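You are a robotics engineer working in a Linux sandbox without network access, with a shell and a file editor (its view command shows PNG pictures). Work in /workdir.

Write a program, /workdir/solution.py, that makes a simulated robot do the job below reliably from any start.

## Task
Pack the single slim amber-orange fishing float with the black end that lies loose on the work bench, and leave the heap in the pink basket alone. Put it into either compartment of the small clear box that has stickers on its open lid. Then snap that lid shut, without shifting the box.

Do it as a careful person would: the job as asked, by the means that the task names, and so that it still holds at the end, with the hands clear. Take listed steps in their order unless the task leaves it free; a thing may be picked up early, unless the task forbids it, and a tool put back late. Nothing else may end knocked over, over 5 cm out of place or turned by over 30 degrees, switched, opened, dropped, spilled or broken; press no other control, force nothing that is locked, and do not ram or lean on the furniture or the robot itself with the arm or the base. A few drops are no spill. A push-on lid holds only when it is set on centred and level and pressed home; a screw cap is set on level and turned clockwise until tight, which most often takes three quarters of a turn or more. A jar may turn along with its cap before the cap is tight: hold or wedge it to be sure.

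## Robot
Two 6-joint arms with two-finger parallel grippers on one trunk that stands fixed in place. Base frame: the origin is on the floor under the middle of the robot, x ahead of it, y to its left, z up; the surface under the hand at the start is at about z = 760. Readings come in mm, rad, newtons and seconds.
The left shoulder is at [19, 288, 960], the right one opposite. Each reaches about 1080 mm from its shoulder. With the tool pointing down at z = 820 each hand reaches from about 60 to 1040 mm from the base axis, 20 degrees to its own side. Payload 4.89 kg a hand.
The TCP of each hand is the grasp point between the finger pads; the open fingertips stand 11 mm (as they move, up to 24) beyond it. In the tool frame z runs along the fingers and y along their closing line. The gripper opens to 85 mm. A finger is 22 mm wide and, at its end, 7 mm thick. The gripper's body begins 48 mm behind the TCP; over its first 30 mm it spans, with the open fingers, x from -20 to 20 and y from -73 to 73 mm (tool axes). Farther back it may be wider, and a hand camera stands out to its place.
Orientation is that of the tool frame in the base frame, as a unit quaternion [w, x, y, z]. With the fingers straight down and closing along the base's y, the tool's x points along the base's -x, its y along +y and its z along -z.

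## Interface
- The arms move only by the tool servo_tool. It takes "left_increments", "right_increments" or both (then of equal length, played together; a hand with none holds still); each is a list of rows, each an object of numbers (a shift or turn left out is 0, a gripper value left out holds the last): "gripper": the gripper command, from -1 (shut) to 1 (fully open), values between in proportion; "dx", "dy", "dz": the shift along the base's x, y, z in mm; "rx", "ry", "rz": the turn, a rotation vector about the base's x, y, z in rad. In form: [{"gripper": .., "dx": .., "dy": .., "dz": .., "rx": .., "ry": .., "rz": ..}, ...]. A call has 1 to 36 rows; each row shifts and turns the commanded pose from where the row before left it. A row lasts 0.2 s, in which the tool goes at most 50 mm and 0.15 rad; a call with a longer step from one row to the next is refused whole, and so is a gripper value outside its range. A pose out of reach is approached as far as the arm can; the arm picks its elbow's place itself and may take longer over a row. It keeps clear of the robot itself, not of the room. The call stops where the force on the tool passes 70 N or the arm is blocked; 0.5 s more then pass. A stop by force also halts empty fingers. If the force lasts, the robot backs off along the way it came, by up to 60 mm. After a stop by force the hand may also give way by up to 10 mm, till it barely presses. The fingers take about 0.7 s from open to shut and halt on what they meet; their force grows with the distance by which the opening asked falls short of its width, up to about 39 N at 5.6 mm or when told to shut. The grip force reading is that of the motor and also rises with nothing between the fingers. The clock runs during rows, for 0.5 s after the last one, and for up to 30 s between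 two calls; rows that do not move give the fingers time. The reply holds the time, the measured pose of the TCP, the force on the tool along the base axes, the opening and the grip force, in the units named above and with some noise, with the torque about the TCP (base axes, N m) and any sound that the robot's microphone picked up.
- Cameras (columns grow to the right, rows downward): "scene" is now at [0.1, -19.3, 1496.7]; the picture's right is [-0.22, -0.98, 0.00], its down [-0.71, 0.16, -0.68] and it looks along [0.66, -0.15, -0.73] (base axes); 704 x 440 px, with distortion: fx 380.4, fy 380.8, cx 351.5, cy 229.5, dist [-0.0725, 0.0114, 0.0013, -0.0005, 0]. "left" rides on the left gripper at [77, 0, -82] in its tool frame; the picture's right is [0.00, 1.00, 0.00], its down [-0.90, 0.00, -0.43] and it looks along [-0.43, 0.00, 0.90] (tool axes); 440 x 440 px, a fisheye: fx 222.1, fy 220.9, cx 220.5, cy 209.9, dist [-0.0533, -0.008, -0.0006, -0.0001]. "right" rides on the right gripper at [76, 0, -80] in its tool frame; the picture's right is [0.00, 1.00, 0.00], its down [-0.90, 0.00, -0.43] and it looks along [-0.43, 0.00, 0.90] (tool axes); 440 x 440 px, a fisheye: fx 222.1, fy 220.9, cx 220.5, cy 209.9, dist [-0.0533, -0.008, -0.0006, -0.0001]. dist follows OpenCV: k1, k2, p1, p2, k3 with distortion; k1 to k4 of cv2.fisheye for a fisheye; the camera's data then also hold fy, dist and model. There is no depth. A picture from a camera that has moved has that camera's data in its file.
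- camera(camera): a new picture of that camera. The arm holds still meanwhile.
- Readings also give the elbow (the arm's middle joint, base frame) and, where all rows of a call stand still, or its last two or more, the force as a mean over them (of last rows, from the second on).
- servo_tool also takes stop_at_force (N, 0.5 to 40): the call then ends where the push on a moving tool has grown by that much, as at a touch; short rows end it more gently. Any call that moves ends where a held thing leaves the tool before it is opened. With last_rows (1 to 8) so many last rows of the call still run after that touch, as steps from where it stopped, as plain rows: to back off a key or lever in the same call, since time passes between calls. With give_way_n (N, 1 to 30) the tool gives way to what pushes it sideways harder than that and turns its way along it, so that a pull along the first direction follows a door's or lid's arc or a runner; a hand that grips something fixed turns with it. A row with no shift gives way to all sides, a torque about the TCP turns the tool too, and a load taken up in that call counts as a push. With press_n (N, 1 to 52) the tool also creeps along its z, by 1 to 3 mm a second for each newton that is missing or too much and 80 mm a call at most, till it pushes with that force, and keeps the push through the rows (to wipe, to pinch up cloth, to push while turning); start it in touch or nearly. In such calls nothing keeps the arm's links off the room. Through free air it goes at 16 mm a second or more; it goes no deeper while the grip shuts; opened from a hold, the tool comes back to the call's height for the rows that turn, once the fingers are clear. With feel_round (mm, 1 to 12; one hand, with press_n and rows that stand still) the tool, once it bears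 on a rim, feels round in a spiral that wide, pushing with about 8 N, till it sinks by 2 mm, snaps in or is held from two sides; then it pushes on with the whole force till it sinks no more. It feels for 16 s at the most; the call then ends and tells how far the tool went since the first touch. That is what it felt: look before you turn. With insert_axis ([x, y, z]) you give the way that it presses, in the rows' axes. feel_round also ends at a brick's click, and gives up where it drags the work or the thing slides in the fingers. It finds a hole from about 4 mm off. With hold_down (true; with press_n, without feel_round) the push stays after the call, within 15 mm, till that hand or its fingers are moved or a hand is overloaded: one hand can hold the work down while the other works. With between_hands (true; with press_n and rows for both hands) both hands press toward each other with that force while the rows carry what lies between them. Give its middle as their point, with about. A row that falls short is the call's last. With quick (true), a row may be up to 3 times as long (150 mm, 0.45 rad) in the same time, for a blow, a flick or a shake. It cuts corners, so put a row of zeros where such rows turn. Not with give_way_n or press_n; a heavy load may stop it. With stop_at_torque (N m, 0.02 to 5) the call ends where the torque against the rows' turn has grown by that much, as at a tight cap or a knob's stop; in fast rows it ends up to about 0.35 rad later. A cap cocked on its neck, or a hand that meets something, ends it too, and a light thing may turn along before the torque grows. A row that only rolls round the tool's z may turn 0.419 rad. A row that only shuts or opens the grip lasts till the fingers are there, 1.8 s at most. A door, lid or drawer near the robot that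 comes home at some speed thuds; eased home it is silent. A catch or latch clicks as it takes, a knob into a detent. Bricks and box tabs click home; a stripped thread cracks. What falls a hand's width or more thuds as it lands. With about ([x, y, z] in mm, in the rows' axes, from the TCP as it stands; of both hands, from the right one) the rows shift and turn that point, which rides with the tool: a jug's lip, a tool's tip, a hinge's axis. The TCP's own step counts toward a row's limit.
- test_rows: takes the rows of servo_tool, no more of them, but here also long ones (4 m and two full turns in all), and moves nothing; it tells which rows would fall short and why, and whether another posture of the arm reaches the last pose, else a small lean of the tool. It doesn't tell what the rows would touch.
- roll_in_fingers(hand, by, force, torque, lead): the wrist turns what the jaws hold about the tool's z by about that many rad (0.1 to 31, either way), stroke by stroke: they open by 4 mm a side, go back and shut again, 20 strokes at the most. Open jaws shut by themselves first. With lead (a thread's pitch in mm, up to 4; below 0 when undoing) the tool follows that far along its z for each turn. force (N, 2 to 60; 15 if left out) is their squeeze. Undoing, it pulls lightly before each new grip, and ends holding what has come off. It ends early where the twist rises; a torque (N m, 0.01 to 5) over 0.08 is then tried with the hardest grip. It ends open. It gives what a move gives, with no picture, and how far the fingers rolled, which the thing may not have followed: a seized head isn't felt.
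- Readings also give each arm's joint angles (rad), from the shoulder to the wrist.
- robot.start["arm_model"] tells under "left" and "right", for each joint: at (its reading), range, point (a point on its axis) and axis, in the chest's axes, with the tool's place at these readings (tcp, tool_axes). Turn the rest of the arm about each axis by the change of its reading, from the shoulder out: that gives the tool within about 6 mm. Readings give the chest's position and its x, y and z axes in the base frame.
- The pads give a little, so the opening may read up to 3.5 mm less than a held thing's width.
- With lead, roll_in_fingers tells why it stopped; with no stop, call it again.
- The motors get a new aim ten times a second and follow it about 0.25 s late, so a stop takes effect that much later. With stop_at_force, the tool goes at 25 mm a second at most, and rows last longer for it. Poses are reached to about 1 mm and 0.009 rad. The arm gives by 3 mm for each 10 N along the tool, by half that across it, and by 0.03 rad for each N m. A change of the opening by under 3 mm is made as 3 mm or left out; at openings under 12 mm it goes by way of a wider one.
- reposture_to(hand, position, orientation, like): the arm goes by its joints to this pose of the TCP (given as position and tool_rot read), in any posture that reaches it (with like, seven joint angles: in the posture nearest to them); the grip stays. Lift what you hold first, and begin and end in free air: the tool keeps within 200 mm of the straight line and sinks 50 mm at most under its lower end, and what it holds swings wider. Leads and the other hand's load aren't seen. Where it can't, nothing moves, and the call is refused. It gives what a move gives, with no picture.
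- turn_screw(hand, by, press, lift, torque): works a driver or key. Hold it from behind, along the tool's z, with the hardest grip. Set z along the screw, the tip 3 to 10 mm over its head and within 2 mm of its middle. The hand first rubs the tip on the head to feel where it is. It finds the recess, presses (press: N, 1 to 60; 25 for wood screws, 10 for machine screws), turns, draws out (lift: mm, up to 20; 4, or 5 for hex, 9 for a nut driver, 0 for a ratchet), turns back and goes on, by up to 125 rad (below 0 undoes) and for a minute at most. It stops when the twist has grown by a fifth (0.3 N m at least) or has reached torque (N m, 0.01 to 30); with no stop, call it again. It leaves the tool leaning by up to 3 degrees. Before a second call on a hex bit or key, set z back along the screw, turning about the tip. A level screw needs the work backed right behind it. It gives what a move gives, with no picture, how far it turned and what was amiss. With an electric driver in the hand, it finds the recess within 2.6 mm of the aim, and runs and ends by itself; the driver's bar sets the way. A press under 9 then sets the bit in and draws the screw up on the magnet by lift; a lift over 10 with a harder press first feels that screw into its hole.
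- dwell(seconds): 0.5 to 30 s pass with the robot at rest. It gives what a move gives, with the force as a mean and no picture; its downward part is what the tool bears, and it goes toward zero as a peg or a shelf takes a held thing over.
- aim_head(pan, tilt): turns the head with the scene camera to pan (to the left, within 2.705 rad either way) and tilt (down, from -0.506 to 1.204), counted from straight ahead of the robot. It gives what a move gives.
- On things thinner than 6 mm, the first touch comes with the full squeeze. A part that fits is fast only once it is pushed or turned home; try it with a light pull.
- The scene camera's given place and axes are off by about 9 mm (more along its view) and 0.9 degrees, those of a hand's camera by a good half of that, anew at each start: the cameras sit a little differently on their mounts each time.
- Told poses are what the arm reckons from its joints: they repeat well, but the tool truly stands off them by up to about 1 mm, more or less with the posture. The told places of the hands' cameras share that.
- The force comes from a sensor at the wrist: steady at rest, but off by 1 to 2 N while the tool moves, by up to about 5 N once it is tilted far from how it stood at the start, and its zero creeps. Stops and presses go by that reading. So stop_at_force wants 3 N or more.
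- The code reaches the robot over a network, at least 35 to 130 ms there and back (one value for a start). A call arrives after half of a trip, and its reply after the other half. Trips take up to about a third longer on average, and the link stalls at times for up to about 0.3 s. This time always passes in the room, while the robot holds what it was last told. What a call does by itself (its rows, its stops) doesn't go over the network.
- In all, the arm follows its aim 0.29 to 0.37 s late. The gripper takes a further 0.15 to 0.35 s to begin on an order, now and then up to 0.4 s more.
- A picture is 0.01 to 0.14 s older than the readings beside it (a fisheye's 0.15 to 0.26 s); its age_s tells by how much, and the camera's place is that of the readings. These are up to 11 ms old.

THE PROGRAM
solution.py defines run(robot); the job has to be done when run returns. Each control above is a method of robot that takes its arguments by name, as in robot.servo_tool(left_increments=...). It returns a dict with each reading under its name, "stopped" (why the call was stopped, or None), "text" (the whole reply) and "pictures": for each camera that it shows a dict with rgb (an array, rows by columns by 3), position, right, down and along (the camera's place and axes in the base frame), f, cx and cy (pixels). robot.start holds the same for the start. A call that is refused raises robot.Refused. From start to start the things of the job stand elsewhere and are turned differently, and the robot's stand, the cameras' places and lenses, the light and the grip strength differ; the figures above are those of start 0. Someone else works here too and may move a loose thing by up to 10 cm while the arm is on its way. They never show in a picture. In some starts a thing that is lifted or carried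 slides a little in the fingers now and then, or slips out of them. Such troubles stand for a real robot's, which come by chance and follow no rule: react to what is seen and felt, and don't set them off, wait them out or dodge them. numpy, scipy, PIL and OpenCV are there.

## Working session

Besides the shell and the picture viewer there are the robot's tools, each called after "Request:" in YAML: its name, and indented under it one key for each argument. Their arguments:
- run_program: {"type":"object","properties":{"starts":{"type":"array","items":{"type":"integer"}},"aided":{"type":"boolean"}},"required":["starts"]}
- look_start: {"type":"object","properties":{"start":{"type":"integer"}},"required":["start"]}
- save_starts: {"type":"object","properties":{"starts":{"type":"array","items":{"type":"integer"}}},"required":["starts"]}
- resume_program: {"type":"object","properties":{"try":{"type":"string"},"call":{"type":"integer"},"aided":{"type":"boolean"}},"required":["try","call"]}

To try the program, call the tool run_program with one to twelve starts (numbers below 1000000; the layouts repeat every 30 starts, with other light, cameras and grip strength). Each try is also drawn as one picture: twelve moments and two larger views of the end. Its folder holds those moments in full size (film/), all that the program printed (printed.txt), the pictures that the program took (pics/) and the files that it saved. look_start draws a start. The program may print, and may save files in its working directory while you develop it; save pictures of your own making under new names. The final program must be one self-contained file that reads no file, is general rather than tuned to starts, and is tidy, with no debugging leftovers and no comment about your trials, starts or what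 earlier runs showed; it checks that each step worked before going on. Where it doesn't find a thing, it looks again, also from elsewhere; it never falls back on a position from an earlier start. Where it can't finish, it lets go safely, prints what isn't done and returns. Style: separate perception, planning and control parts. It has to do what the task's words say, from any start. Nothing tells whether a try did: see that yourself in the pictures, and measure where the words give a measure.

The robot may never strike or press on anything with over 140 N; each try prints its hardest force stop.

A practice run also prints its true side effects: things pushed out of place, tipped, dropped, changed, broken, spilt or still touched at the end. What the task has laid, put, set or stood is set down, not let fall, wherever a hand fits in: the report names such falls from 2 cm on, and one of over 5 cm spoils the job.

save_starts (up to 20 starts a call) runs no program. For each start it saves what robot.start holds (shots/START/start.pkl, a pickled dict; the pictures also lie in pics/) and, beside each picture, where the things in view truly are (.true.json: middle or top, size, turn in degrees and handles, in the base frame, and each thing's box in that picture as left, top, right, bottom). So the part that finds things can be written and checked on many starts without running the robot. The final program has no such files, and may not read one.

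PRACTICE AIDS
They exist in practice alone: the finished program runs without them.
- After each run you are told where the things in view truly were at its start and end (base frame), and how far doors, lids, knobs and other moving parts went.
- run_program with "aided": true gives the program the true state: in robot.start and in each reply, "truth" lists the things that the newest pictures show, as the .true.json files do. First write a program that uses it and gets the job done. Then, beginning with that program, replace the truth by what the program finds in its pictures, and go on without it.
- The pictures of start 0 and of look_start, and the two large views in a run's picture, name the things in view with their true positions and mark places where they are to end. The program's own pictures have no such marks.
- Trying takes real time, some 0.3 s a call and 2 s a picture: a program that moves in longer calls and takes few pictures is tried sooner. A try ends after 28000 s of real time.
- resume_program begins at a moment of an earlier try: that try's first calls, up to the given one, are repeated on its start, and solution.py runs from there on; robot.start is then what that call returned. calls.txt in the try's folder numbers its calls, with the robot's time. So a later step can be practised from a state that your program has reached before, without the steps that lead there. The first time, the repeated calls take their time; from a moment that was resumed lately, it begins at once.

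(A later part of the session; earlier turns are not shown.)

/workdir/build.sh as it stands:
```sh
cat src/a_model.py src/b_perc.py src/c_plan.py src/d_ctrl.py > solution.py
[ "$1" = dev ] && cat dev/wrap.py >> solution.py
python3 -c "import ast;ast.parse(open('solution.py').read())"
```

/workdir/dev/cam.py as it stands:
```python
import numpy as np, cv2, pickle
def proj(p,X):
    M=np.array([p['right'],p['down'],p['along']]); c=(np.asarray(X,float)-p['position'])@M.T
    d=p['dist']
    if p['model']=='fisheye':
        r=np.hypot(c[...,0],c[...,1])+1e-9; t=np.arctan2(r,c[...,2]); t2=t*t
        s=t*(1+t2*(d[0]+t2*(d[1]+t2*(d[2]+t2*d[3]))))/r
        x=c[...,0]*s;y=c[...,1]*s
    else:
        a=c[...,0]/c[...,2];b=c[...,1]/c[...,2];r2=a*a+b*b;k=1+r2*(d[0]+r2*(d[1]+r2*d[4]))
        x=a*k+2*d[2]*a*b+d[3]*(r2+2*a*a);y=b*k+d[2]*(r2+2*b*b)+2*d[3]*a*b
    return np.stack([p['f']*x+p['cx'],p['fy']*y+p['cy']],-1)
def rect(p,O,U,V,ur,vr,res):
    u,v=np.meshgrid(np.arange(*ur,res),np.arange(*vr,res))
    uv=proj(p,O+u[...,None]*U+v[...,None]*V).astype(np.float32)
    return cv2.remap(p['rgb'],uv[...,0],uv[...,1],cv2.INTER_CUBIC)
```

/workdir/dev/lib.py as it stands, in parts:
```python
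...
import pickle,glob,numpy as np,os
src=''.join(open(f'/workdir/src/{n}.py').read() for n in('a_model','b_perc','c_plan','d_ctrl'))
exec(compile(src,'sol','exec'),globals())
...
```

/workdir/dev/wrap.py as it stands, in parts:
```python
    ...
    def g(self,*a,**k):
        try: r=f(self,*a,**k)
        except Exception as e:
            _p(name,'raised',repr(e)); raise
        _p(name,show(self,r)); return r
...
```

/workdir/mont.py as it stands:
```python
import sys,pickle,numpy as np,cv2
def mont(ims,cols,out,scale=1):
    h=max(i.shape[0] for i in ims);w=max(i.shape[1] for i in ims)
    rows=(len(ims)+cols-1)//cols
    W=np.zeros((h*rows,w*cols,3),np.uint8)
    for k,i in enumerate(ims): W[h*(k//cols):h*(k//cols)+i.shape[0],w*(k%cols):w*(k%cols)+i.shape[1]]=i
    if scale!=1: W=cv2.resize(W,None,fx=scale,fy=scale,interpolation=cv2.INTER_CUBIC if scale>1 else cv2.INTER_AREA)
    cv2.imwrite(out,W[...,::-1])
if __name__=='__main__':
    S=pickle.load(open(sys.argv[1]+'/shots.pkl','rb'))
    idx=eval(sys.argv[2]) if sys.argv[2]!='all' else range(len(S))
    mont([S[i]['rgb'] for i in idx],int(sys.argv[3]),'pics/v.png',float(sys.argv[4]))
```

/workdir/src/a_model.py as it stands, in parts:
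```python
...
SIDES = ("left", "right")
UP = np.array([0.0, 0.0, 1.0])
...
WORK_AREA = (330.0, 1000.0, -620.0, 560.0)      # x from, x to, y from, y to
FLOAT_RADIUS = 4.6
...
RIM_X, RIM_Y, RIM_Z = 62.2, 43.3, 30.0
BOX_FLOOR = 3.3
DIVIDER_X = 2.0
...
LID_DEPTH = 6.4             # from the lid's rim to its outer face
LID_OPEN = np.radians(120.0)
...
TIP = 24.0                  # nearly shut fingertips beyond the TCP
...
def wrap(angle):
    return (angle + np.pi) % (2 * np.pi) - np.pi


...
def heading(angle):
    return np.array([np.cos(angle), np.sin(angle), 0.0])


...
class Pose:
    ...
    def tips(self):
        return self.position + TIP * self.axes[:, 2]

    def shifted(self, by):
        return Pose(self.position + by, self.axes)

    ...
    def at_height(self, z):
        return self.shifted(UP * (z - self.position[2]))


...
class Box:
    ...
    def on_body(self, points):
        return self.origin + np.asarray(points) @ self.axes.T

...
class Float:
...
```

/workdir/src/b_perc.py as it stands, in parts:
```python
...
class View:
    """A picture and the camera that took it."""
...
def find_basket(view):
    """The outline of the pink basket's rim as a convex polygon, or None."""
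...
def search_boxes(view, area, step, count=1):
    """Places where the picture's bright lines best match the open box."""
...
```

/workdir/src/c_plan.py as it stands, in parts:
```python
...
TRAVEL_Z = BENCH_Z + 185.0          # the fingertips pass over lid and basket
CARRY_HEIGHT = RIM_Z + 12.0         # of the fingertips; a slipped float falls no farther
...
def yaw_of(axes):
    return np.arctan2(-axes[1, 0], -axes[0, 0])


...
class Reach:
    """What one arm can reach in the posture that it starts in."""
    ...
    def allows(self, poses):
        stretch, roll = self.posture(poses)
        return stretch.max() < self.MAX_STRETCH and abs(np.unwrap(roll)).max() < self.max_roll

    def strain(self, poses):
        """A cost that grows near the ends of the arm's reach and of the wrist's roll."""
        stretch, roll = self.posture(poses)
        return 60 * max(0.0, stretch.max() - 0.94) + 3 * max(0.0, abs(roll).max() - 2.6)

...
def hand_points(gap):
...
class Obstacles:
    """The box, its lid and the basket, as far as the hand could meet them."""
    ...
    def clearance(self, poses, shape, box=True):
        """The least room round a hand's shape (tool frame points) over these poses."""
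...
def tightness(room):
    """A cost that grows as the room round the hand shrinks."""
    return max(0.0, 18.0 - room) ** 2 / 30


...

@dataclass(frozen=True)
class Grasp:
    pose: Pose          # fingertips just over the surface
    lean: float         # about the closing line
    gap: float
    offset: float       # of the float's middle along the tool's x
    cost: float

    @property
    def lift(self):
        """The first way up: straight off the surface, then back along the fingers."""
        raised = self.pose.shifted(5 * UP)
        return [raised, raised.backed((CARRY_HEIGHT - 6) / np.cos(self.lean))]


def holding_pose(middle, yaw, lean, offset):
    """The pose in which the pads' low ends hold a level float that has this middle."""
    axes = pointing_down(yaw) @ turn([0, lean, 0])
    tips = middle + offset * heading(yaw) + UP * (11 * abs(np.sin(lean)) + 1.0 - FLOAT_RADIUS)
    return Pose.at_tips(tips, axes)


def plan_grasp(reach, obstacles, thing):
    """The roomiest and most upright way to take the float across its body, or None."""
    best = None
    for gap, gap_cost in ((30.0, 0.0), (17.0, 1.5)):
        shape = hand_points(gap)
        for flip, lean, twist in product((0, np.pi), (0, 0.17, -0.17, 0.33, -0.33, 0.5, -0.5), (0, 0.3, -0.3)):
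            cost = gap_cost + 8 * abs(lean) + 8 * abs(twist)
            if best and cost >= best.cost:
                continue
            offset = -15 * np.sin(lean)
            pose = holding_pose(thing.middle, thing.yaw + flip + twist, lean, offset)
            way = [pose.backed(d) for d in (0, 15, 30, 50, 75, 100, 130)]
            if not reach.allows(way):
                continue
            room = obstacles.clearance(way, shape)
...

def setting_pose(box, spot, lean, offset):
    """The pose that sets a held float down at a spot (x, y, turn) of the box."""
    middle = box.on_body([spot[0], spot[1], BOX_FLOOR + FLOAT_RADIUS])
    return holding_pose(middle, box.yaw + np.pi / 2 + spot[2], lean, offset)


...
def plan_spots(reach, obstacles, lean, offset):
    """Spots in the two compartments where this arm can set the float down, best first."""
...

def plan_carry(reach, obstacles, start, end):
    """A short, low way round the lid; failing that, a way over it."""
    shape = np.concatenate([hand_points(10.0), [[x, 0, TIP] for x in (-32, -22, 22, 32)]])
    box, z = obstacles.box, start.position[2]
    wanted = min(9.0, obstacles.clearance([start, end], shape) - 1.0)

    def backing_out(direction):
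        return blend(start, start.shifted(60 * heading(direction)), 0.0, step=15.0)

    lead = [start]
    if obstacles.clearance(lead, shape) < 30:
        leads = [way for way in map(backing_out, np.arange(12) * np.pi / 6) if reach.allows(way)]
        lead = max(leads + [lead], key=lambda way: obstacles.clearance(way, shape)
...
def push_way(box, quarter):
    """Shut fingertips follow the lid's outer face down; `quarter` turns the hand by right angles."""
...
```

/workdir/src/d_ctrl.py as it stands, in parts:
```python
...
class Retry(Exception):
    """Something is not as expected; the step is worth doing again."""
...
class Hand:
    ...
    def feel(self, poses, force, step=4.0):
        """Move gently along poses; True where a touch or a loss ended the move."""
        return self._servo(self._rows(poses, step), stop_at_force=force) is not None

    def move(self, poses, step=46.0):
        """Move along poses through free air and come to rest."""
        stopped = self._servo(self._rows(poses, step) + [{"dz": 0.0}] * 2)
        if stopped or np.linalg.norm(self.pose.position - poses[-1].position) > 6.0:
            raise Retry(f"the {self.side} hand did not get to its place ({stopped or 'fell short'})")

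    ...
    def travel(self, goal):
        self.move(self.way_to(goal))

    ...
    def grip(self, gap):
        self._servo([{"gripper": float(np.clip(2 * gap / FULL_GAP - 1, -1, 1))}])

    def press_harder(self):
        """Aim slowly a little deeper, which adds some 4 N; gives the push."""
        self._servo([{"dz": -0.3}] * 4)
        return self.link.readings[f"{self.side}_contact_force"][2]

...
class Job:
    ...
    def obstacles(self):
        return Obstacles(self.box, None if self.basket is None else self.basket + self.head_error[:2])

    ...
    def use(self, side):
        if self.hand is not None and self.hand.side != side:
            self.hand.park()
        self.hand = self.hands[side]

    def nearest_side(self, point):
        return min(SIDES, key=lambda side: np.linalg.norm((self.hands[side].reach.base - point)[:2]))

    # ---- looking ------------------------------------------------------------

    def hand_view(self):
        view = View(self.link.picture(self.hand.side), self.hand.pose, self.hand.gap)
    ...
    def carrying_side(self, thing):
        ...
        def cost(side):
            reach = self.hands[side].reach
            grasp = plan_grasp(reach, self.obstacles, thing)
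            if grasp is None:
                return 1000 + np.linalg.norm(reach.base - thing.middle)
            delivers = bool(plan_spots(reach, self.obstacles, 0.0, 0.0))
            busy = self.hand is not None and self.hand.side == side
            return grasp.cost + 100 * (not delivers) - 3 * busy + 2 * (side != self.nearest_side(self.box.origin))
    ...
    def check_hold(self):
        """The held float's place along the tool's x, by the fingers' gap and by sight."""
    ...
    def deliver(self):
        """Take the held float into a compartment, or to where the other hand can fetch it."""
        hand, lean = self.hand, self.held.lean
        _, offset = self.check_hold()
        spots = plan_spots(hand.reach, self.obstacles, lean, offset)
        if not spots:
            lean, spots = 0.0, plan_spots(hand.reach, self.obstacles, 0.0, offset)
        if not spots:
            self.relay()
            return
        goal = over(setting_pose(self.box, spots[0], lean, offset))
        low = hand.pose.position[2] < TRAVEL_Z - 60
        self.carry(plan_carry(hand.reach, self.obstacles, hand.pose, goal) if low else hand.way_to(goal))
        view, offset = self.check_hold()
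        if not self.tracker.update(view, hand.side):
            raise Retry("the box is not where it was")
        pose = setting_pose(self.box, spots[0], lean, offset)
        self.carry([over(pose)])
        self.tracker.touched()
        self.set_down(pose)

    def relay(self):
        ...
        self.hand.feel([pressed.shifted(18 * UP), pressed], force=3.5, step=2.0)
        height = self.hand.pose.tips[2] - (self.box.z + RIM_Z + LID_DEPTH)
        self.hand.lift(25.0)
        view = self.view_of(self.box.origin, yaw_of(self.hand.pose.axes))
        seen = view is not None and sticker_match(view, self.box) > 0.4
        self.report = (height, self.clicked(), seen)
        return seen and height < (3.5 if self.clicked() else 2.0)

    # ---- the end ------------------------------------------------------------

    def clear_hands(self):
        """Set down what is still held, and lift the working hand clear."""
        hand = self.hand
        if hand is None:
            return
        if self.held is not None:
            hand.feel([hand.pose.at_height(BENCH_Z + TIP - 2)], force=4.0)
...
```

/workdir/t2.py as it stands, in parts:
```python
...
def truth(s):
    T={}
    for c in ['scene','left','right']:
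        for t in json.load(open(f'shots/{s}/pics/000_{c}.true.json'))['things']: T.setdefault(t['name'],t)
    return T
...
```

View /workdir/pics/v.png

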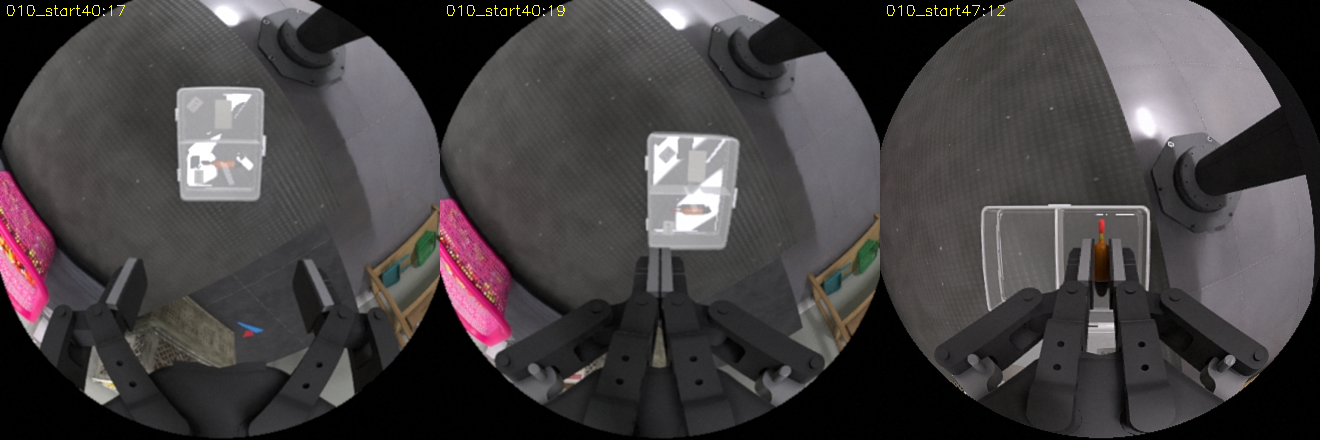

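```bash
cd /workdir && cat > dev/ed.py <<'E'
A,B,C,D=[f'/workdir/src/{n}.py' for n in('a_model','b_perc','c_plan','d_ctrl')];W='/workdir/dev/wrap.py'
def sub(p,a,b):
    s=open(p).read(); assert s.count(a)==1,(p,a,s.count(a)); open(p,'w').write(s.replace(a,b))
def between(p,a,b,new):
    s=open(p).read(); assert s.count(a)==1,(a,s.count(a)); i=s.index(a); j=s.index(b,i+1); open(p,'w').write(s[:i]+new+s[j:])
E
python3 - <<'E'
from dev.ed import *
between(C,"def setting_pose(","def plan_carry(",'''@dataclass(frozen=True)
class Spot:
    """A place on the box's floor, and the hand's turn and lean there."""
    x: float
    y: float
    turn: float
    lean: float

    def pose(self, box, offset):
        middle = box.on_body([self.x, self.y, BOX_FLOOR + FLOAT_RADIUS])
        return holding_pose(middle, box.yaw + np.pi / 2 + self.turn, self.lean, offset)


def over(pose):
    return pose.shifted(UP * (CARRY_HEIGHT - BOX_FLOOR))


def plan_spot(reach, obstacles, held_lean, offset):
    """The best spot of the two compartments for this arm to set the float down, or None."""
    shape, best, least = hand_points(15.0), None, np.inf
    middles = ((DIVIDER_X - RIM_X) / 2, (DIVIDER_X + RIM_X) / 2)
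    leans = sorted({held_lean, held_lean / 2, 0.0}, key=abs, reverse=True)
    for lean, flip, twist, y, x in product(leans, (0, np.pi), (0, 0.25, -0.25), (-2.0, -9.0), middles):
        cost = 6 * abs(lean - held_lean) + 0.2 * flip + 2 * abs(twist) + 0.05 * abs(y)
        spot = Spot(x, y, flip + twist, lean)
        pose = spot.pose(obstacles.box, offset)
        way = [pose, over(pose), pose.at_height(TRAVEL_Z - 60), pose.at_height(TRAVEL_Z)]
        if cost < least and reach.allows(way):
            room = obstacles.clearance(way, shape)
            cost += tightness(room) + reach.strain(way)
            if room > 3.0 and cost < least:
                best, least = spot, cost
    return best


''')
sub(D,"delivers = bool(plan_spots(reach, self.obstacles, 0.0, 0.0))","delivers = plan_spot(reach, self.obstacles, 0.0, 0.0) is not None")
between(D,"        hand, lean = self.hand, self.held.lean\n","        low = hand.pose",'''        hand = self.hand
        _, offset = self.check_hold()
        spot = plan_spot(hand.reach, self.obstacles, self.held.lean, offset)
        if spot is None:
            self.relay()
            return
        goal = over(spot.pose(self.box, offset))
''')
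sub(D,"pose = setting_pose(self.box, spots[0], lean, offset)","pose = spot.pose(self.box, offset)")
between(D,"        hand = self.hand\n        hand.travel(push_way(","    # ---- the end",'''        hand, way = self.hand, push_way(self.box, quarter)
        hand.travel(way[0].at_height(TRAVEL_Z))
        hand.grip(0.0)
        hand.move(way[:2], step=20.0)
        self.link.sounds.clear()
        try:
            touched = hand.feel(way[2:], force=4.0)
            self.tracker.touched(lid=0.0)
            if not touched or self.height_over_lid() > 8.0:
                raise Retry("the lid did not come to rest on its catch")
            for _ in range(22):
                if self.clicked() or hand.press_harder() > 50.0:
                    break
        finally:
            hand.lift(35.0)
        return self.lid_is_shut(way[-1])

    def clicked(self):
        return any("click" in sound for sound in self.link.sounds)

    def height_over_lid(self):
        """How far the fingertips are above the top of a shut lid."""
        return self.hand.pose.tips[2] - (self.box.z + RIM_Z + LID_DEPTH)

    def lid_is_shut(self, pressed):
        """Whether the lid has stayed down at its front edge, by a light touch."""
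        touched = self.hand.feel([pressed.shifted(18 * UP), pressed], force=3.5, step=2.0)
        height = self.height_over_lid()
        self.hand.lift(25.0)
        self.report = (height, self.clicked(), touched)
        return touched and -3.0 < height < (3.5 if self.clicked() else 2.2)

''')
E
cat > t6.py <<'E'
from dev.lib import *
import time
from t2 import truth
for s in range(20):
    d=pickle.load(open(f'shots/{s}/start.pkl','rb'));T=truth(s)
    v=View(d['pictures']['scene']);K=find_basket(v);B0=search_boxes(v,WORK_AREA,2.5)[0]
    f=T['amber float'];b=T['labelled sorting box']
    box=Box(*b['centre'][:2],760,np.radians(b['yaw']),LID_OPEN);K=K+(box.origin-B0.origin)[:2]
    th=Float(np.array([*f['centre'][:2],764.6]),np.radians(f['yaw']));O=Obstacles(box,K)
    pickle.dump((K,),open(f'shots/{s}/basket.pkl','wb'))
    for side in SIDES:
        t=time.time();R=Reach(d,side);g=plan_grasp(R,O,th);out=[s,side[0]]
        if g and (g.lean or s<2):
            sp=plan_spot(R,O,g.lean,g.offset); out+=['g',g.lean,g.gap,round(g.cost,1),sp]
            if sp:
                e=over(sp.pose(box,g.offset))
                c=plan_carry(R,O,g.lift[-1],e); out+=['carry',len(c),round(max(p.position[2] for p in c)),'room',round(O.clearance([sp.pose(box,g.offset),e],hand_points(15.)),1),round(O.clearance(c,hand_points(10.)),1)]
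            print(*out,round(time.time()-t,1))
E
python3 t6.py
```

```text
0 l g 0 30.0 0.0 Spot(x=-30.1, y=-2.0, turn=0, lean=0) carry 18 827 room 9.8 12.8 0.1
0 r g 0 30.0 0.0 Spot(x=-30.1, y=-2.0, turn=0, lean=0) carry 16 827 room 9.8 12.8 0.1
1 l g 0 30.0 0.0 Spot(x=-30.1, y=-2.0, turn=0, lean=0) carry 24 827 room 9.8 12.9 0.1
1 r g 0 30.0 0.3 Spot(x=-30.1, y=-2.0, turn=0, lean=0) carry 37 827 room 9.8 12.9 0.2
8 r g -0.33 30.0 6.9 Spot(x=-30.1, y=-2.0, turn=0, lean=-0.33) carry 38 945 room 9.8 22.7 2.5
9 l g -0.5 30.0 6.4 Spot(x=-30.1, y=-2.0, turn=0, lean=-0.25) carry 37 945 room 9.8 22.7 2.9
9 r g -0.5 30.0 6.4 Spot(x=-30.1, y=-2.0, turn=0, lean=-0.25) carry 37 945 room 9.8 22.7 2.7
10 r g -0.5 30.0 6.4 Spot(x=-30.1, y=-2.0, turn=0, lean=-0.25) carry 31 945 room 9.8 22.7 2.5
17 l g 0.5 30.0 6.3 Spot(x=-30.1, y=-2.0, turn=0, lean=0.25) carry 33 945 room 9.8 22.7 2.4
17 r g -0.33 30.0 8.0 Spot(x=-30.1, y=-2.0, turn=0, lean=-0.33) carry 28 945 room 9.8 22.7 2.3
18 r g -0.17 30.0 1.4 Spot(x=-30.1, y=-2.0, turn=0, lean=-0.17) carry 28 829 room 9.8 13.0 0.2
```

```bash
cd /workdir && python3 - <<'E'
from dev.ed import *
sub(C,'''    shape = np.concatenate([hand_points(10.0), [[x, 0, TIP] for x in (-32, -22, 22, 32)]])
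''','''    level = start.tips + np.outer((-32, -22, 22, 32), heading(yaw_of(start.axes)))
    shape = np.concatenate([hand_points(10.0), (level - start.position) @ start.axes])
''')
sub(C,"wanted = min(9.0, obstacles","wanted = min(7.0, obstacles")
E
python3 t6.py; sh build.sh dev
```

```text
0 l g 0 30.0 0.0 Spot(x=-30.1, y=-2.0, turn=0, lean=0) carry 18 827 room 9.8 12.8 0.1
0 r g 0 30.0 0.0 Spot(x=-30.1, y=-2.0, turn=0, lean=0) carry 16 827 room 9.8 12.8 0.1
1 l g 0 30.0 0.0 Spot(x=-30.1, y=-2.0, turn=0, lean=0) carry 24 827 room 9.8 12.9 0.1
1 r g 0 30.0 0.3 Spot(x=-30.1, y=-2.0, turn=0, lean=0) carry 37 827 room 9.8 12.9 0.1
8 r g -0.33 30.0 6.9 Spot(x=-30.1, y=-2.0, turn=0, lean=-0.33) carry 34 829 room 9.8 13.6 0.2
9 l g -0.5 30.0 6.4 Spot(x=-30.1, y=-2.0, turn=0, lean=-0.25) carry 25 829 room 9.8 12.7 0.3
9 r g -0.5 30.0 6.4 Spot(x=-30.1, y=-2.0, turn=0, lean=-0.25) carry 25 829 room 9.8 12.7 0.3
10 r g -0.5 30.0 6.4 Spot(x=-30.1, y=-2.0, turn=0, lean=-0.25) carry 31 945 room 9.8 22.7 2.2
17 l g 0.5 30.0 6.3 Spot(x=-30.1, y=-2.0, turn=0, lean=0.25) carry 21 829 room 9.8 12.4 0.4
17 r g -0.33 30.0 8.0 Spot(x=-30.1, y=-2.0, turn=0, lean=-0.33) carry 19 829 room 9.8 12.5 0.4
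18 r g -0.17 30.0 1.4 Spot(x=-30.1, y=-2.0, turn=0, lean=-0.17) carry 28 829 room 9.8 13.0 0.2
```

Request:
run_program:
  starts: [39,70,77,31,32,33,35,36,37,38]

```text
start 39: the program ran to its end; ended at 134 s after 67 calls; force stops 0; side effects: none; picture: runs/011_start39/film.png
truly, at the start (base frame, mm): amber float middle [824.0, -16.0, 765.0], turned -156.0 degrees; labelled sorting box middle [543.0, 42.0, 775.0], turned 179.0 degrees; labelled sorting box lid middle [542.0, -31.0, 827.0], turned to 120.1 degrees (shut 0.0, open 182.0); white bottle cap middle [840.0, -350.0, 766.0], turned -90.0 degrees; mobile phone middle [786.0, -456.0, 764.0], turned -84.0 degrees
truly, at the end (base frame, mm): amber float middle [574.0, 48.0, 768.0], turned 88.0 degrees; labelled sorting box middle [544.0, 44.0, 775.0], turned 178.0 degrees; labelled sorting box lid middle [544.0, 43.0, 796.0], turned to -0.0 degrees (shut 0.0, open 182.0)
truly, parts that move: labelled sorting box lid turns from 0 (shut) to 182 (open) degrees: 120.1 at the start, -0 to 120.4 on the way, -0 at the end; pliers handle turns from 0 (shut) to 28 (open) degrees: 0 at the start, 0 to 0 on the way, 0 at the end; frosted sorting box lid turns from 0 (shut) to 182 (open) degrees: 158.2 at the start, 158.2 to 158.2 on the way, 158.2 at the end
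Done: the float is in the box and the lid is snapped shut.

start 70: the program ran to its end; ended at 149 s after 72 calls; force stops 0; side effects: none; picture: runs/011_start70/film.png
truly, at the start (base frame, mm): amber float middle [827.0, 184.0, 765.0], turned -147.0 degrees; labelled sorting box middle [591.0, 125.0, 775.0], turned -125.0 degrees; labelled sorting box lid middle [651.0, 83.0, 827.0], turned to 120.1 degrees (shut 0.0, open 182.0); white bottle cap middle [840.0, -350.0, 766.0], turned -90.0 degrees; mobile phone middle [786.0, -456.0, 764.0], turned -84.0 degrees; small lime float middle [978.0, -33.0, 829.0], turned 64.0 degrees
truly, at the end (base frame, mm): amber float middle [601.0, 155.0, 768.0], turned -36.0 degrees; labelled sorting box middle [588.0, 127.0, 775.0], turned -126.0 degrees; labelled sorting box lid middle [588.0, 127.0, 796.0], turned to -0.0 degrees (shut 0.0, open 182.0); small lime float middle [893.0, 62.0, 817.0], turned 72.0 degrees; wooden float middle [890.0, 16.0, 819.0], turned 90.0 degrees; large lime float middle [926.0, 52.0, 827.0], turned 6.0 degrees; lime barrel float middle [899.0, -28.0, 822.0], turned -47.0 degrees; red and navy float middle [900.0, -15.0, 814.0], turned -117.0 degrees; large lime float middle [916.0, -15.0, 820.0], turned -97.0 degrees; wooden float middle [901.0, -52.0, 820.0], turned -63.0 degrees; wooden float middle [896.0, -74.0, 821.0], turned -79.0 degrees; wooden float middle [952.0, 13.0, 822.0], turned 54.0 degrees; lime barrel float middle [901.0, -79.0, 808.0], turned -81.0 degrees
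truly, parts that move: labelled sorting box lid turns from 0 (shut) to 182 (open) degrees: 120.1 at the start, -0 to 120.2 on the way, -0 at the end
Done: the float is in the box and the lid is snapped shut.

start 77: the program ran to its end; ended at 159 s after 79 calls; force stops 0; side effects: none; picture: runs/011_start77/film.png
truly, at the start (base frame, mm): amber float middle [639.0, 175.0, 765.0], turned 159.0 degrees; labelled sorting box middle [522.0, 87.0, 775.0], turned -14.0 degrees; labelled sorting box lid middle [540.0, 159.0, 827.0], turned to 120.1 degrees (shut 0.0, open 182.0); knotted bead bag middle [973.0, 398.0, 856.0], turned -93.0 degrees; maroon bead bag middle [968.0, 462.0, 853.0], turned -93.0 degrees; small paper bag middle [991.0, 465.0, 852.0]; line stop carton middle [980.0, 441.0, 774.0], turned -93.0 degrees; orange float middle [885.0, -83.0, 822.0], turned 4.0 degrees; orange float middle [885.0, -132.0, 810.0], turned -71.0 degrees; large lime float middle [876.0, 2.0, 827.0], turned 6.0 degrees; orange float middle [892.0, -117.0, 814.0], turned -77.0 degrees; wooden float middle [883.0, -161.0, 810.0], turned 172.0 degrees; frosted tub lid middle [1066.0, 455.0, 884.0], turned -93.0 degrees; brown paper bag middle [1008.0, 598.0, 871.0]; pink float middle [903.0, -62.0, 815.0], turned 39.0 degrees; lime barrel float middle [909.0, -108.0, 817.0], turned 79.0 degrees
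truly, at the end (base frame, mm): amber float middle [495.0, 90.0, 768.0], turned -103.0 degrees; labelled sorting box middle [522.0, 85.0, 775.0], turned -13.0 degrees; labelled sorting box lid middle [522.0, 85.0, 796.0], turned to -0.0 degrees (shut 0.0, open 182.0); small lime float middle [924.0, 22.0, 819.0], turned 79.0 degrees
truly, parts that move: labelled sorting box lid turns from 0 (shut) to 182 (open) degrees: 120.1 at the start, -0 to 120.1 on the way, -0 at the end
Done: the float is in the box and the lid is snapped shut.

start 31: the program ran to its end; ended at 138 s after 67 calls; force stops 0; side effects: none; picture: runs/011_start31/film.png
truly, at the start (base frame, mm): amber float middle [575.0, 265.0, 765.0], turned 176.0 degrees; labelled sorting box middle [475.0, -87.0, 775.0], turned -116.0 degrees; labelled sorting box lid middle [542.0, -119.0, 827.0], turned to 120.1 degrees (shut 0.0, open 182.0); white bottle cap middle [740.0, -350.0, 766.0], turned -90.0 degrees; mobile phone middle [686.0, -456.0, 764.0], turned -84.0 degrees; steel rod middle [838.0, -331.0, 762.0], turned -87.0 degrees; pliers handle middle [832.0, -357.0, 765.0], turned to 0.0 degrees (shut 0.0, open 28.0); flat-nosed pliers middle [832.0, -371.0, 764.0], turned -90.0 degrees; large lime float middle [826.0, 52.0, 827.0], turned 6.0 degrees; swivel bag middle [815.0, -454.0, 774.0], turned 5.0 degrees; wooden float middle [886.0, -83.0, 818.0], turned 53.0 degrees; swivel box lid middle [816.0, -498.0, 800.0], turned to -0.0 degrees (shut 0.0, open 182.0); wooden float middle [856.0, 65.0, 819.0], turned -28.0 degrees; small lime float middle [878.0, -32.0, 829.0], turned 64.0 degrees; frosted sorting box middle [932.0, -199.0, 805.0], turned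 -89.0 degrees; wooden float middle [868.0, -23.0, 822.0], turned 36.0 degrees
truly, at the end (base frame, mm): amber float middle [485.0, -58.0, 768.0], turned -27.0 degrees; labelled sorting box middle [474.0, -86.0, 775.0], turned -117.0 degrees; labelled sorting box lid middle [475.0, -86.0, 796.0], turned to -0.0 degrees (shut 0.0, open 182.0); wooden float middle [796.0, -74.0, 821.0], turned -79.0 degrees; wooden float middle [790.0, 16.0, 819.0], turned 90.0 degrees; large lime float middle [826.0, 52.0, 827.0], turned 6.0 degrees; wooden float middle [852.0, 13.0, 822.0], turned 54.0 degrees; lime barrel float middle [859.0, -58.0, 817.0], turned 79.0 degrees
truly, parts that move: labelled sorting box lid turns from 0 (shut) to 182 (open) degrees: 120.1 at the start, -0 to 120.1 on the way, -0 at the end; pliers handle turns from 0 (shut) to 28 (open) degrees: 0 at the start, 0 to 0 on the way, 0 at the end; swivel box lid turns from 0 (shut) to 182 (open) degrees: -0 at the start, -0 to -0 on the way, -0 at the end
Done: the float is in the box and the lid is snapped shut.

start 32: the program ran to its end; ended at 129 s after 65 calls; force stops 0; side effects: none; picture: runs/011_start32/film.png
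truly, at the start (base frame, mm): amber float middle [554.0, 226.0, 765.0], turned 143.0 degrees; labelled sorting box middle [563.0, -173.0, 775.0], turned -57.0 degrees; labelled sorting box lid middle [625.0, -134.0, 827.0], turned to 120.1 degrees (shut 0.0, open 182.0); mobile phone middle [736.0, -456.0, 764.0], turned -84.0 degrees; white bottle cap middle [790.0, -350.0, 766.0], turned -90.0 degrees; swivel box lid middle [866.0, -498.0, 800.0], turned to -0.0 degrees (shut 0.0, open 182.0); swivel bag middle [865.0, -454.0, 774.0], turned 5.0 degrees; swivel box middle [866.0, -498.0, 777.0], turned -87.0 degrees; flat-nosed pliers middle [882.0, -371.0, 764.0], turned -90.0 degrees; swivel bag middle [873.0, -542.0, 775.0], turned -2.0 degrees; pliers handle middle [882.0, -357.0, 765.0], turned to 0.0 degrees (shut 0.0, open 28.0); steel rod middle [888.0, -331.0, 762.0], turned -87.0 degrees; red jar lid middle [750.0, -670.0, 767.0], turned -90.0 degrees; sinker tub middle [1018.0, -440.0, 778.0], turned -86.0 degrees; white jar lid middle [745.0, -770.0, 767.0], turned -90.0 degrees
truly, at the end (base frame, mm): amber float middle [536.0, -151.0, 768.0], turned 33.0 degrees; labelled sorting box middle [559.0, -175.0, 775.0], turned -57.0 degrees; labelled sorting box lid middle [560.0, -174.0, 796.0], turned to -0.0 degrees (shut 0.0, open 182.0); wooden float middle [846.0, -74.0, 821.0], turned -79.0 degrees; white bottle cap middle [790.0, -350.0, 766.0], turned -90.0 degrees; wooden float middle [851.0, -52.0, 820.0], turned -63.0 degrees; orange float middle [849.0, -52.0, 807.0], turned -85.0 degrees; lime barrel float middle [849.0, -28.0, 822.0], turned -47.0 degrees; mobile phone middle [736.0, -456.0, 764.0], turned -84.0 degrees; red and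 navy float middle [850.0, -15.0, 814.0], turned -117.0 degrees; wooden float middle [840.0, 16.0, 819.0], turned 90.0 degrees; large lime float middle [866.0, -15.0, 820.0], turned -97.0 degrees; orange float middle [841.0, 33.0, 812.0], turned 112.0 degrees; red and navy float middle [908.0, -90.0, 810.0], turned -58.0 degrees; small lime float middle [843.0, 62.0, 817.0], turned 72.0 degrees; lime barrel float middle [909.0, -58.0, 817.0], turned 79.0 degrees
truly, parts that move: labelled sorting box lid turns from 0 (shut) to 182 (open) degrees: 120.1 at the start, -0 to 120.1 on the way, -0 at the end; swivel box lid turns from 0 (shut) to 182 (open) degrees: -0 at the start, -0 to -0 on the way, -0 at the end; pliers handle turns from 0 (shut) to 28 (open) degrees: 0 at the start, 0 to 0 on the way, 0 at the end
Done: the float is in the box and the lid is snapped shut.

start 33: the program ran to its end; ended at 150 s after 68 calls; force stops 0; side effects: none; picture: runs/011_start33/film.png
truly, at the start (base frame, mm): amber float middle [751.0, 59.0, 765.0], turned -127.0 degrees; labelled sorting box middle [648.0, -189.0, 775.0], turned 32.0 degrees; labelled sorting box lid middle [609.0, -127.0, 827.0], turned to 120.1 degrees (shut 0.0, open 182.0); mobile phone middle [786.0, -556.0, 764.0], turned -84.0 degrees; white bottle cap middle [840.0, -450.0, 766.0], turned -90.0 degrees
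truly, at the end (base frame, mm): amber float middle [625.0, -211.0, 768.0], turned -57.0 degrees; labelled sorting box middle [648.0, -191.0, 775.0], turned 32.0 degrees; labelled sorting box lid middle [648.0, -190.0, 796.0], turned to -0.0 degrees (shut 0.0, open 182.0); small lime float middle [978.0, -132.0, 829.0], turned 64.0 degrees; white bottle cap middle [840.0, -450.0, 766.0], turned -90.0 degrees; pink basket middle [989.0, -111.0, 842.0], turned -86.0 degrees; wooden float middle [978.0, -102.0, 823.0], turned -85.0 degrees; steel rod middle [938.0, -431.0, 762.0], turned -87.0 degrees; red and navy float middle [1022.0, -76.0, 819.0], turned 30.0 degrees; wooden float middle [1039.0, -132.0, 820.0], turned 117.0 degrees; orange float middle [1031.0, -86.0, 823.0], turned 29.0 degrees; frosted sorting box middle [1032.0, -299.0, 805.0], turned -89.0 degrees; red and navy float middle [1007.0, -47.0, 814.0], turned -169.0 degrees; pliers handle middle [932.0, -457.0, 765.0], turned to 0.0 degrees (shut 0.0, open 28.0); mobile phone middle [786.0, -556.0, 764.0], turned -84.0 degrees; flat-nosed pliers middle [932.0, -471.0, 764.0], turned -90.0 degrees
truly, parts that move: labelled sorting box lid turns from 0 (shut) to 182 (open) degrees: 120.1 at the start, -0 to 120.1 on the way, -0 at the end; pliers handle turns from 0 (shut) to 28 (open) degrees: 0 at the start, 0 to 0 on the way, 0 at the end
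Done: the float is in the box and the lid is snapped shut.

start 35: the program ran to its end; ended at 141 s after 70 calls; force stops 0; side effects: none; picture: runs/011_start35/film.png
truly, at the start (base frame, mm): amber float middle [817.0, 230.0, 765.0], turned 146.0 degrees; labelled sorting box middle [548.0, 41.0, 775.0], turned -112.0 degrees; labelled sorting box lid middle [617.0, 13.0, 827.0], turned to 120.1 degrees (shut 0.0, open 182.0); knotted bead bag middle [1023.0, 398.0, 856.0], turned -93.0 degrees; maroon bead bag middle [1018.0, 462.0, 853.0], turned -93.0 degrees
truly, at the end (base frame, mm): amber float middle [555.0, 70.0, 768.0], turned 158.0 degrees; labelled sorting box middle [548.0, 40.0, 775.0], turned -111.0 degrees; labelled sorting box lid middle [548.0, 40.0, 796.0], turned to -0.0 degrees (shut 0.0, open 182.0); small lime float middle [893.0, 12.0, 817.0], turned 72.0 degrees; wooden float middle [890.0, -34.0, 819.0], turned 90.0 degrees; orange float middle [891.0, -17.0, 812.0], turned 112.0 degrees; orange float middle [898.0, -4.0, 812.0], turned -86.0 degrees; pink float middle [893.0, -8.0, 799.0], turned -93.0 degrees; lime barrel float middle [899.0, -78.0, 822.0], turned -47.0 degrees; red and navy float middle [907.0, -14.0, 818.0], turned -163.0 degrees; red and navy float middle [900.0, -65.0, 814.0], turned -117.0 degrees; large lime float middle [926.0, 2.0, 827.0], turned 6.0 degrees; orange float middle [922.0, 29.0, 807.0], turned 1.0 degrees; wooden float middle [901.0, -102.0, 820.0], turned -63.0 degrees; orange float middle [929.0, 20.0, 815.0], turned 24.0 degrees; wooden float middle [896.0, -124.0, 821.0], turned -79.0 degrees
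truly, parts that move: labelled sorting box lid turns from 0 (shut) to 182 (open) degrees: 120.1 at the start, -0 to 120.1 on the way, -0 at the end
Done: the float is in the box and the lid is snapped shut.

start 36: the program ran to its end; ended at 143 s after 70 calls; force stops 0; side effects: none; picture: runs/011_start36/film.png
truly, at the start (base frame, mm): amber float middle [511.0, 38.0, 765.0], turned 34.0 degrees; labelled sorting box middle [673.0, -230.0, 775.0], turned 71.0 degrees; labelled sorting box lid middle [604.0, -206.0, 827.0], turned to 120.1 degrees (shut 0.0, open 182.0)
truly, at the end (base frame, mm): amber float middle [668.0, -262.0, 768.0], turned 161.0 degrees; labelled sorting box middle [674.0, -231.0, 775.0], turned 71.0 degrees; labelled sorting box lid middle [674.0, -231.0, 796.0], turned to -0.0 degrees (shut 0.0, open 182.0); small lime float middle [859.0, -151.0, 818.0], turned 130.0 degrees; orange float middle [868.0, -132.0, 815.0], turned -41.0 degrees; orange float middle [866.0, -150.0, 804.0], turned 175.0 degrees; wooden float middle [851.0, -102.0, 820.0], turned -63.0 degrees; wooden float middle [883.0, -161.0, 810.0], turned 172.0 degrees; orange float middle [857.0, -116.0, 812.0], turned -141.0 degrees; lime barrel float middle [849.0, -78.0, 822.0], turned -47.0 degrees; orange float middle [875.0, -133.0, 800.0], turned -77.0 degrees; orange float middle [885.0, -132.0, 810.0], turned -71.0 degrees; small lime float middle [860.0, -88.0, 814.0], turned -19.0 degrees; wooden float middle [893.0, -158.0, 801.0], turned 176.0 degrees; orange float middle [898.0, -146.0, 804.0], turned -37.0 degrees; orange float middle [892.0, -117.0, 814.0], turned -77.0 degrees
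truly, parts that move: labelled sorting box lid turns from 0 (shut) to 182 (open) degrees: 120.1 at the start, -0 to 120.1 on the way, -0 at the end; pliers handle turns from 0 (shut) to 28 (open) degrees: 0 at the start, 0 to 0 on the way, 0 at the end; swivel box lid turns from 0 (shut) to 182 (open) degrees: -0 at the start, -0 to -0 on the way, -0 at the end
Done: the float is in the box and the lid is snapped shut.

start 37: the program ran to its end; ended at 151 s after 71 calls; force stops 0; side effects: none; picture: runs/011_start37/film.png
truly, at the start (base frame, mm): amber float middle [514.0, 92.0, 765.0], turned 136.0 degrees; labelled sorting box middle [746.0, -67.0, 775.0], turned 34.0 degrees; labelled sorting box lid middle [705.0, -6.0, 827.0], turned to 120.1 degrees (shut 0.0, open 182.0); white bottle cap middle [840.0, -400.0, 766.0], turned -90.0 degrees; mobile phone middle [786.0, -506.0, 764.0], turned -84.0 degrees; pliers handle middle [932.0, -407.0, 765.0], turned to 0.0 degrees (shut 0.0, open 28.0); steel rod middle [938.0, -381.0, 762.0], turned -87.0 degrees; flat-nosed pliers middle [932.0, -421.0, 764.0], turned -90.0 degrees; swivel bag middle [915.0, -504.0, 774.0], turned 5.0 degrees; swivel box lid middle [916.0, -548.0, 800.0], turned to -0.0 degrees (shut 0.0, open 182.0); swivel box middle [916.0, -548.0, 777.0], turned -87.0 degrees; wooden float middle [986.0, -133.0, 818.0], turned 53.0 degrees
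truly, at the end (base frame, mm): amber float middle [727.0, -90.0, 768.0], turned 125.0 degrees; labelled sorting box middle [747.0, -68.0, 775.0], turned 35.0 degrees; labelled sorting box lid middle [747.0, -68.0, 796.0], turned to -0.0 degrees (shut 0.0, open 182.0); pink float middle [953.0, -62.0, 815.0], turned 39.0 degrees; wooden float middle [952.0, -37.0, 822.0], turned 54.0 degrees; lime barrel float middle [959.0, -109.0, 817.0], turned 79.0 degrees; wooden float middle [968.0, -73.0, 822.0], turned 36.0 degrees; red and navy float middle [958.0, -140.0, 810.0], turned -58.0 degrees; small lime float middle [978.0, -83.0, 829.0], turned 64.0 degrees; pink float middle [958.0, -95.0, 811.0], turned 177.0 degrees; red and navy float middle [967.0, -46.0, 815.0], turned 23.0 degrees; small lime float middle [967.0, -128.0, 814.0], turned 98.0 degrees; pink basket middle [989.0, -61.0, 842.0], turned -86.0 degrees; orange float middle [970.0, -84.0, 814.0], turned 178.0 degrees; wooden float middle [978.0, -52.0, 823.0], turned -85.0 degrees; wooden float middle [986.0, -133.0, 818.0], turned 53.0 degrees
truly, parts that move: labelled sorting box lid turns from 0 (shut) to 182 (open) degrees: 120.1 at the start, -0 to 120.9 on the way, -0 at the end; pliers handle turns from 0 (shut) to 28 (open) degrees: 0 at the start, 0 to 0 on the way, 0 at the end; swivel box lid turns from 0 (shut) to 182 (open) degrees: -0 at the start, -0 to -0 on the way, -0 at the end
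Done: the float is in the box and the lid is snapped shut.

start 38: the program ran to its end; ended at 163 s after 73 calls; force stops 0; side effects: none; picture: runs/011_start38/film.png
truly, at the start (base frame, mm): amber float middle [739.0, 202.0, 765.0], turned -44.0 degrees; labelled sorting box middle [596.0, -267.0, 775.0], turned 167.0 degrees; labelled sorting box lid middle [579.0, -338.0, 827.0], turned to 120.1 degrees (shut 0.0, open 182.0); mobile phone middle [686.0, -456.0, 764.0], turned -84.0 degrees; red jar lid middle [700.0, -670.0, 767.0], turned -90.0 degrees; swivel box lid middle [816.0, -498.0, 800.0], turned to -0.0 degrees (shut 0.0, open 182.0); white bottle cap middle [740.0, -350.0, 766.0], turned -90.0 degrees; swivel box middle [816.0, -498.0, 777.0], turned -87.0 degrees; swivel bag middle [823.0, -542.0, 775.0], turned -2.0 degrees; swivel bag middle [815.0, -454.0, 774.0], turned 5.0 degrees; wooden float middle [856.0, 65.0, 819.0], turned -28.0 degrees; wooden float middle [852.0, 13.0, 822.0], turned 54.0 degrees; white jar lid middle [695.0, -770.0, 767.0], turned -90.0 degrees; pink float middle [869.0, 28.0, 819.0], turned -50.0 degrees; small lime float middle [874.0, 72.0, 819.0], turned 79.0 degrees; wooden float middle [867.0, 48.0, 818.0], turned 149.0 degrees
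truly, at the end (base frame, mm): amber float middle [566.0, -256.0, 768.0], turned -105.0 degrees; labelled sorting box middle [597.0, -266.0, 775.0], turned 166.0 degrees; labelled sorting box lid middle [597.0, -266.0, 796.0], turned to -0.0 degrees (shut 0.0, open 182.0); white bottle cap middle [740.0, -350.0, 766.0], turned -90.0 degrees; small lime float middle [809.0, -101.0, 818.0], turned 130.0 degrees; wooden float middle [796.0, -74.0, 821.0], turned -79.0 degrees; orange float middle [816.0, -100.0, 804.0], turned 175.0 degrees; orange float middle [809.0, -89.0, 801.0], turned -103.0 degrees; wooden float middle [833.0, -111.0, 810.0], turned 172.0 degrees; mobile phone middle [686.0, -456.0, 764.0], turned -84.0 degrees; steel rod middle [838.0, -331.0, 762.0], turned -87.0 degrees; pliers handle middle [832.0, -357.0, 765.0], turned to 0.0 degrees (shut 0.0, open 28.0); flat-nosed pliers middle [832.0, -371.0, 764.0], turned -90.0 degrees; wooden float middle [886.0, -83.0, 818.0], turned 53.0 degrees; small lime float middle [878.0, -32.0, 829.0], turned 64.0 degrees; swivel bag middle [815.0, -454.0, 774.0], turned 5.0 degrees
truly, parts that move: labelled sorting box lid turns from 0 (shut) to 182 (open) degrees: 120.1 at the start, -0 to 120.1 on the way, -0 at the end; swivel box lid turns from 0 (shut) to 182 (open) degrees: -0 at the start, -0 to -0 on the way, -0 at the end; pliers handle turns from 0 (shut) to 28 (open) degrees: 0 at the start, 0 to 0 on the way, 0 at the end
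Done: the float is in the box and the lid is snapped shut.
```

```bash
cd /workdir && for d in runs/011_*; do echo "${d:9} $(sed '/touch_down/,$d' $d/log.txt | grep floats | sed 's/.*floats //; s/ true None//' | tr '\n' ' ' | cut -c1-170) | $(grep held $d/log.txt | awk '{printf "%.1f ",$4}') | $(grep -c 'box False' $d/log.txt) | $(grep press_h $d/log.txt | tail -2 | head -1 | sed 's/.*harder//') $(grep lid_is $d/log.txt | sed 's/.*float64(//' | cut -c1-4)"; done
```

```text
start31 [([570.6, 283.3], 175)] [([575.7, 265.5], 176)] [([574.4, 265.9], 175)]  | -2.5 -5.9  | 0 |  (799.6, 12.2) 1.27
start32 [([562.7, 253.3], 143)] [([554.1, 225.1], 143)] [([553.6, 225.6], 143)]  | -1.3 -1.0  | 0 |  (799.1, 12.0) 1.18
start33 [([747.4, 51.4], -128)] [([750.2, 59.4], -127)] [([750.6, 60.9], -127)]  | -0.5 -1.8  | 0 |  (799.2, 15.1) 1.20
start35 [([826.8, 235.8], 146)] [([817.4, 229.1], 146)] [([818.8, 228.4], 145)]  | -0.1 -0.3  | 0 |  (799.5, 11.3) 0.95
start36 [([516.8, 35.1], 34)] [([509.3, 36.8], 34)] [([511.1, 37.8], 35)]  | -1.1 -1.6  | 0 |  (799.1, 19.7) 0.92
start37 [([508.6, 87.2], 137)] [([514.3, 92.4], 136)] [([513.3, 93.5], 135)]  | 0.1 0.8  | 0 |  (799.5, 16.4) 0.87
start38 [([770.4, 208.2], -45)] [([738.8, 202.1], -45)] [([740.3, 200.9], -45)]  | -0.6 -0.8  | 0 |  (799.1, 13.4) 1.07
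start39 [([815.1, -30.6], -160)] [([823.0, -17.6], -159)] [([824.4, -16.0], -157)]  | 9.2 7.1  | 0 |  (799.1, 16.4) 1.05
start70 [([821.2, 175.4], -149)] [([827.1, 184.0], -147)] [([826.8, 183.2], -147)]  | -1.2 -0.9  | 0 |  (799.1, 13.5) 0.75
start77 [] [] [] [] [] [([645.7, 171.8], -143)] [([637.8, 174.9], 160)] [([638.6, 174.7], 159)]  | -3.5 -3.0  | 0 |  (799.2, 16.7) 1.94
```

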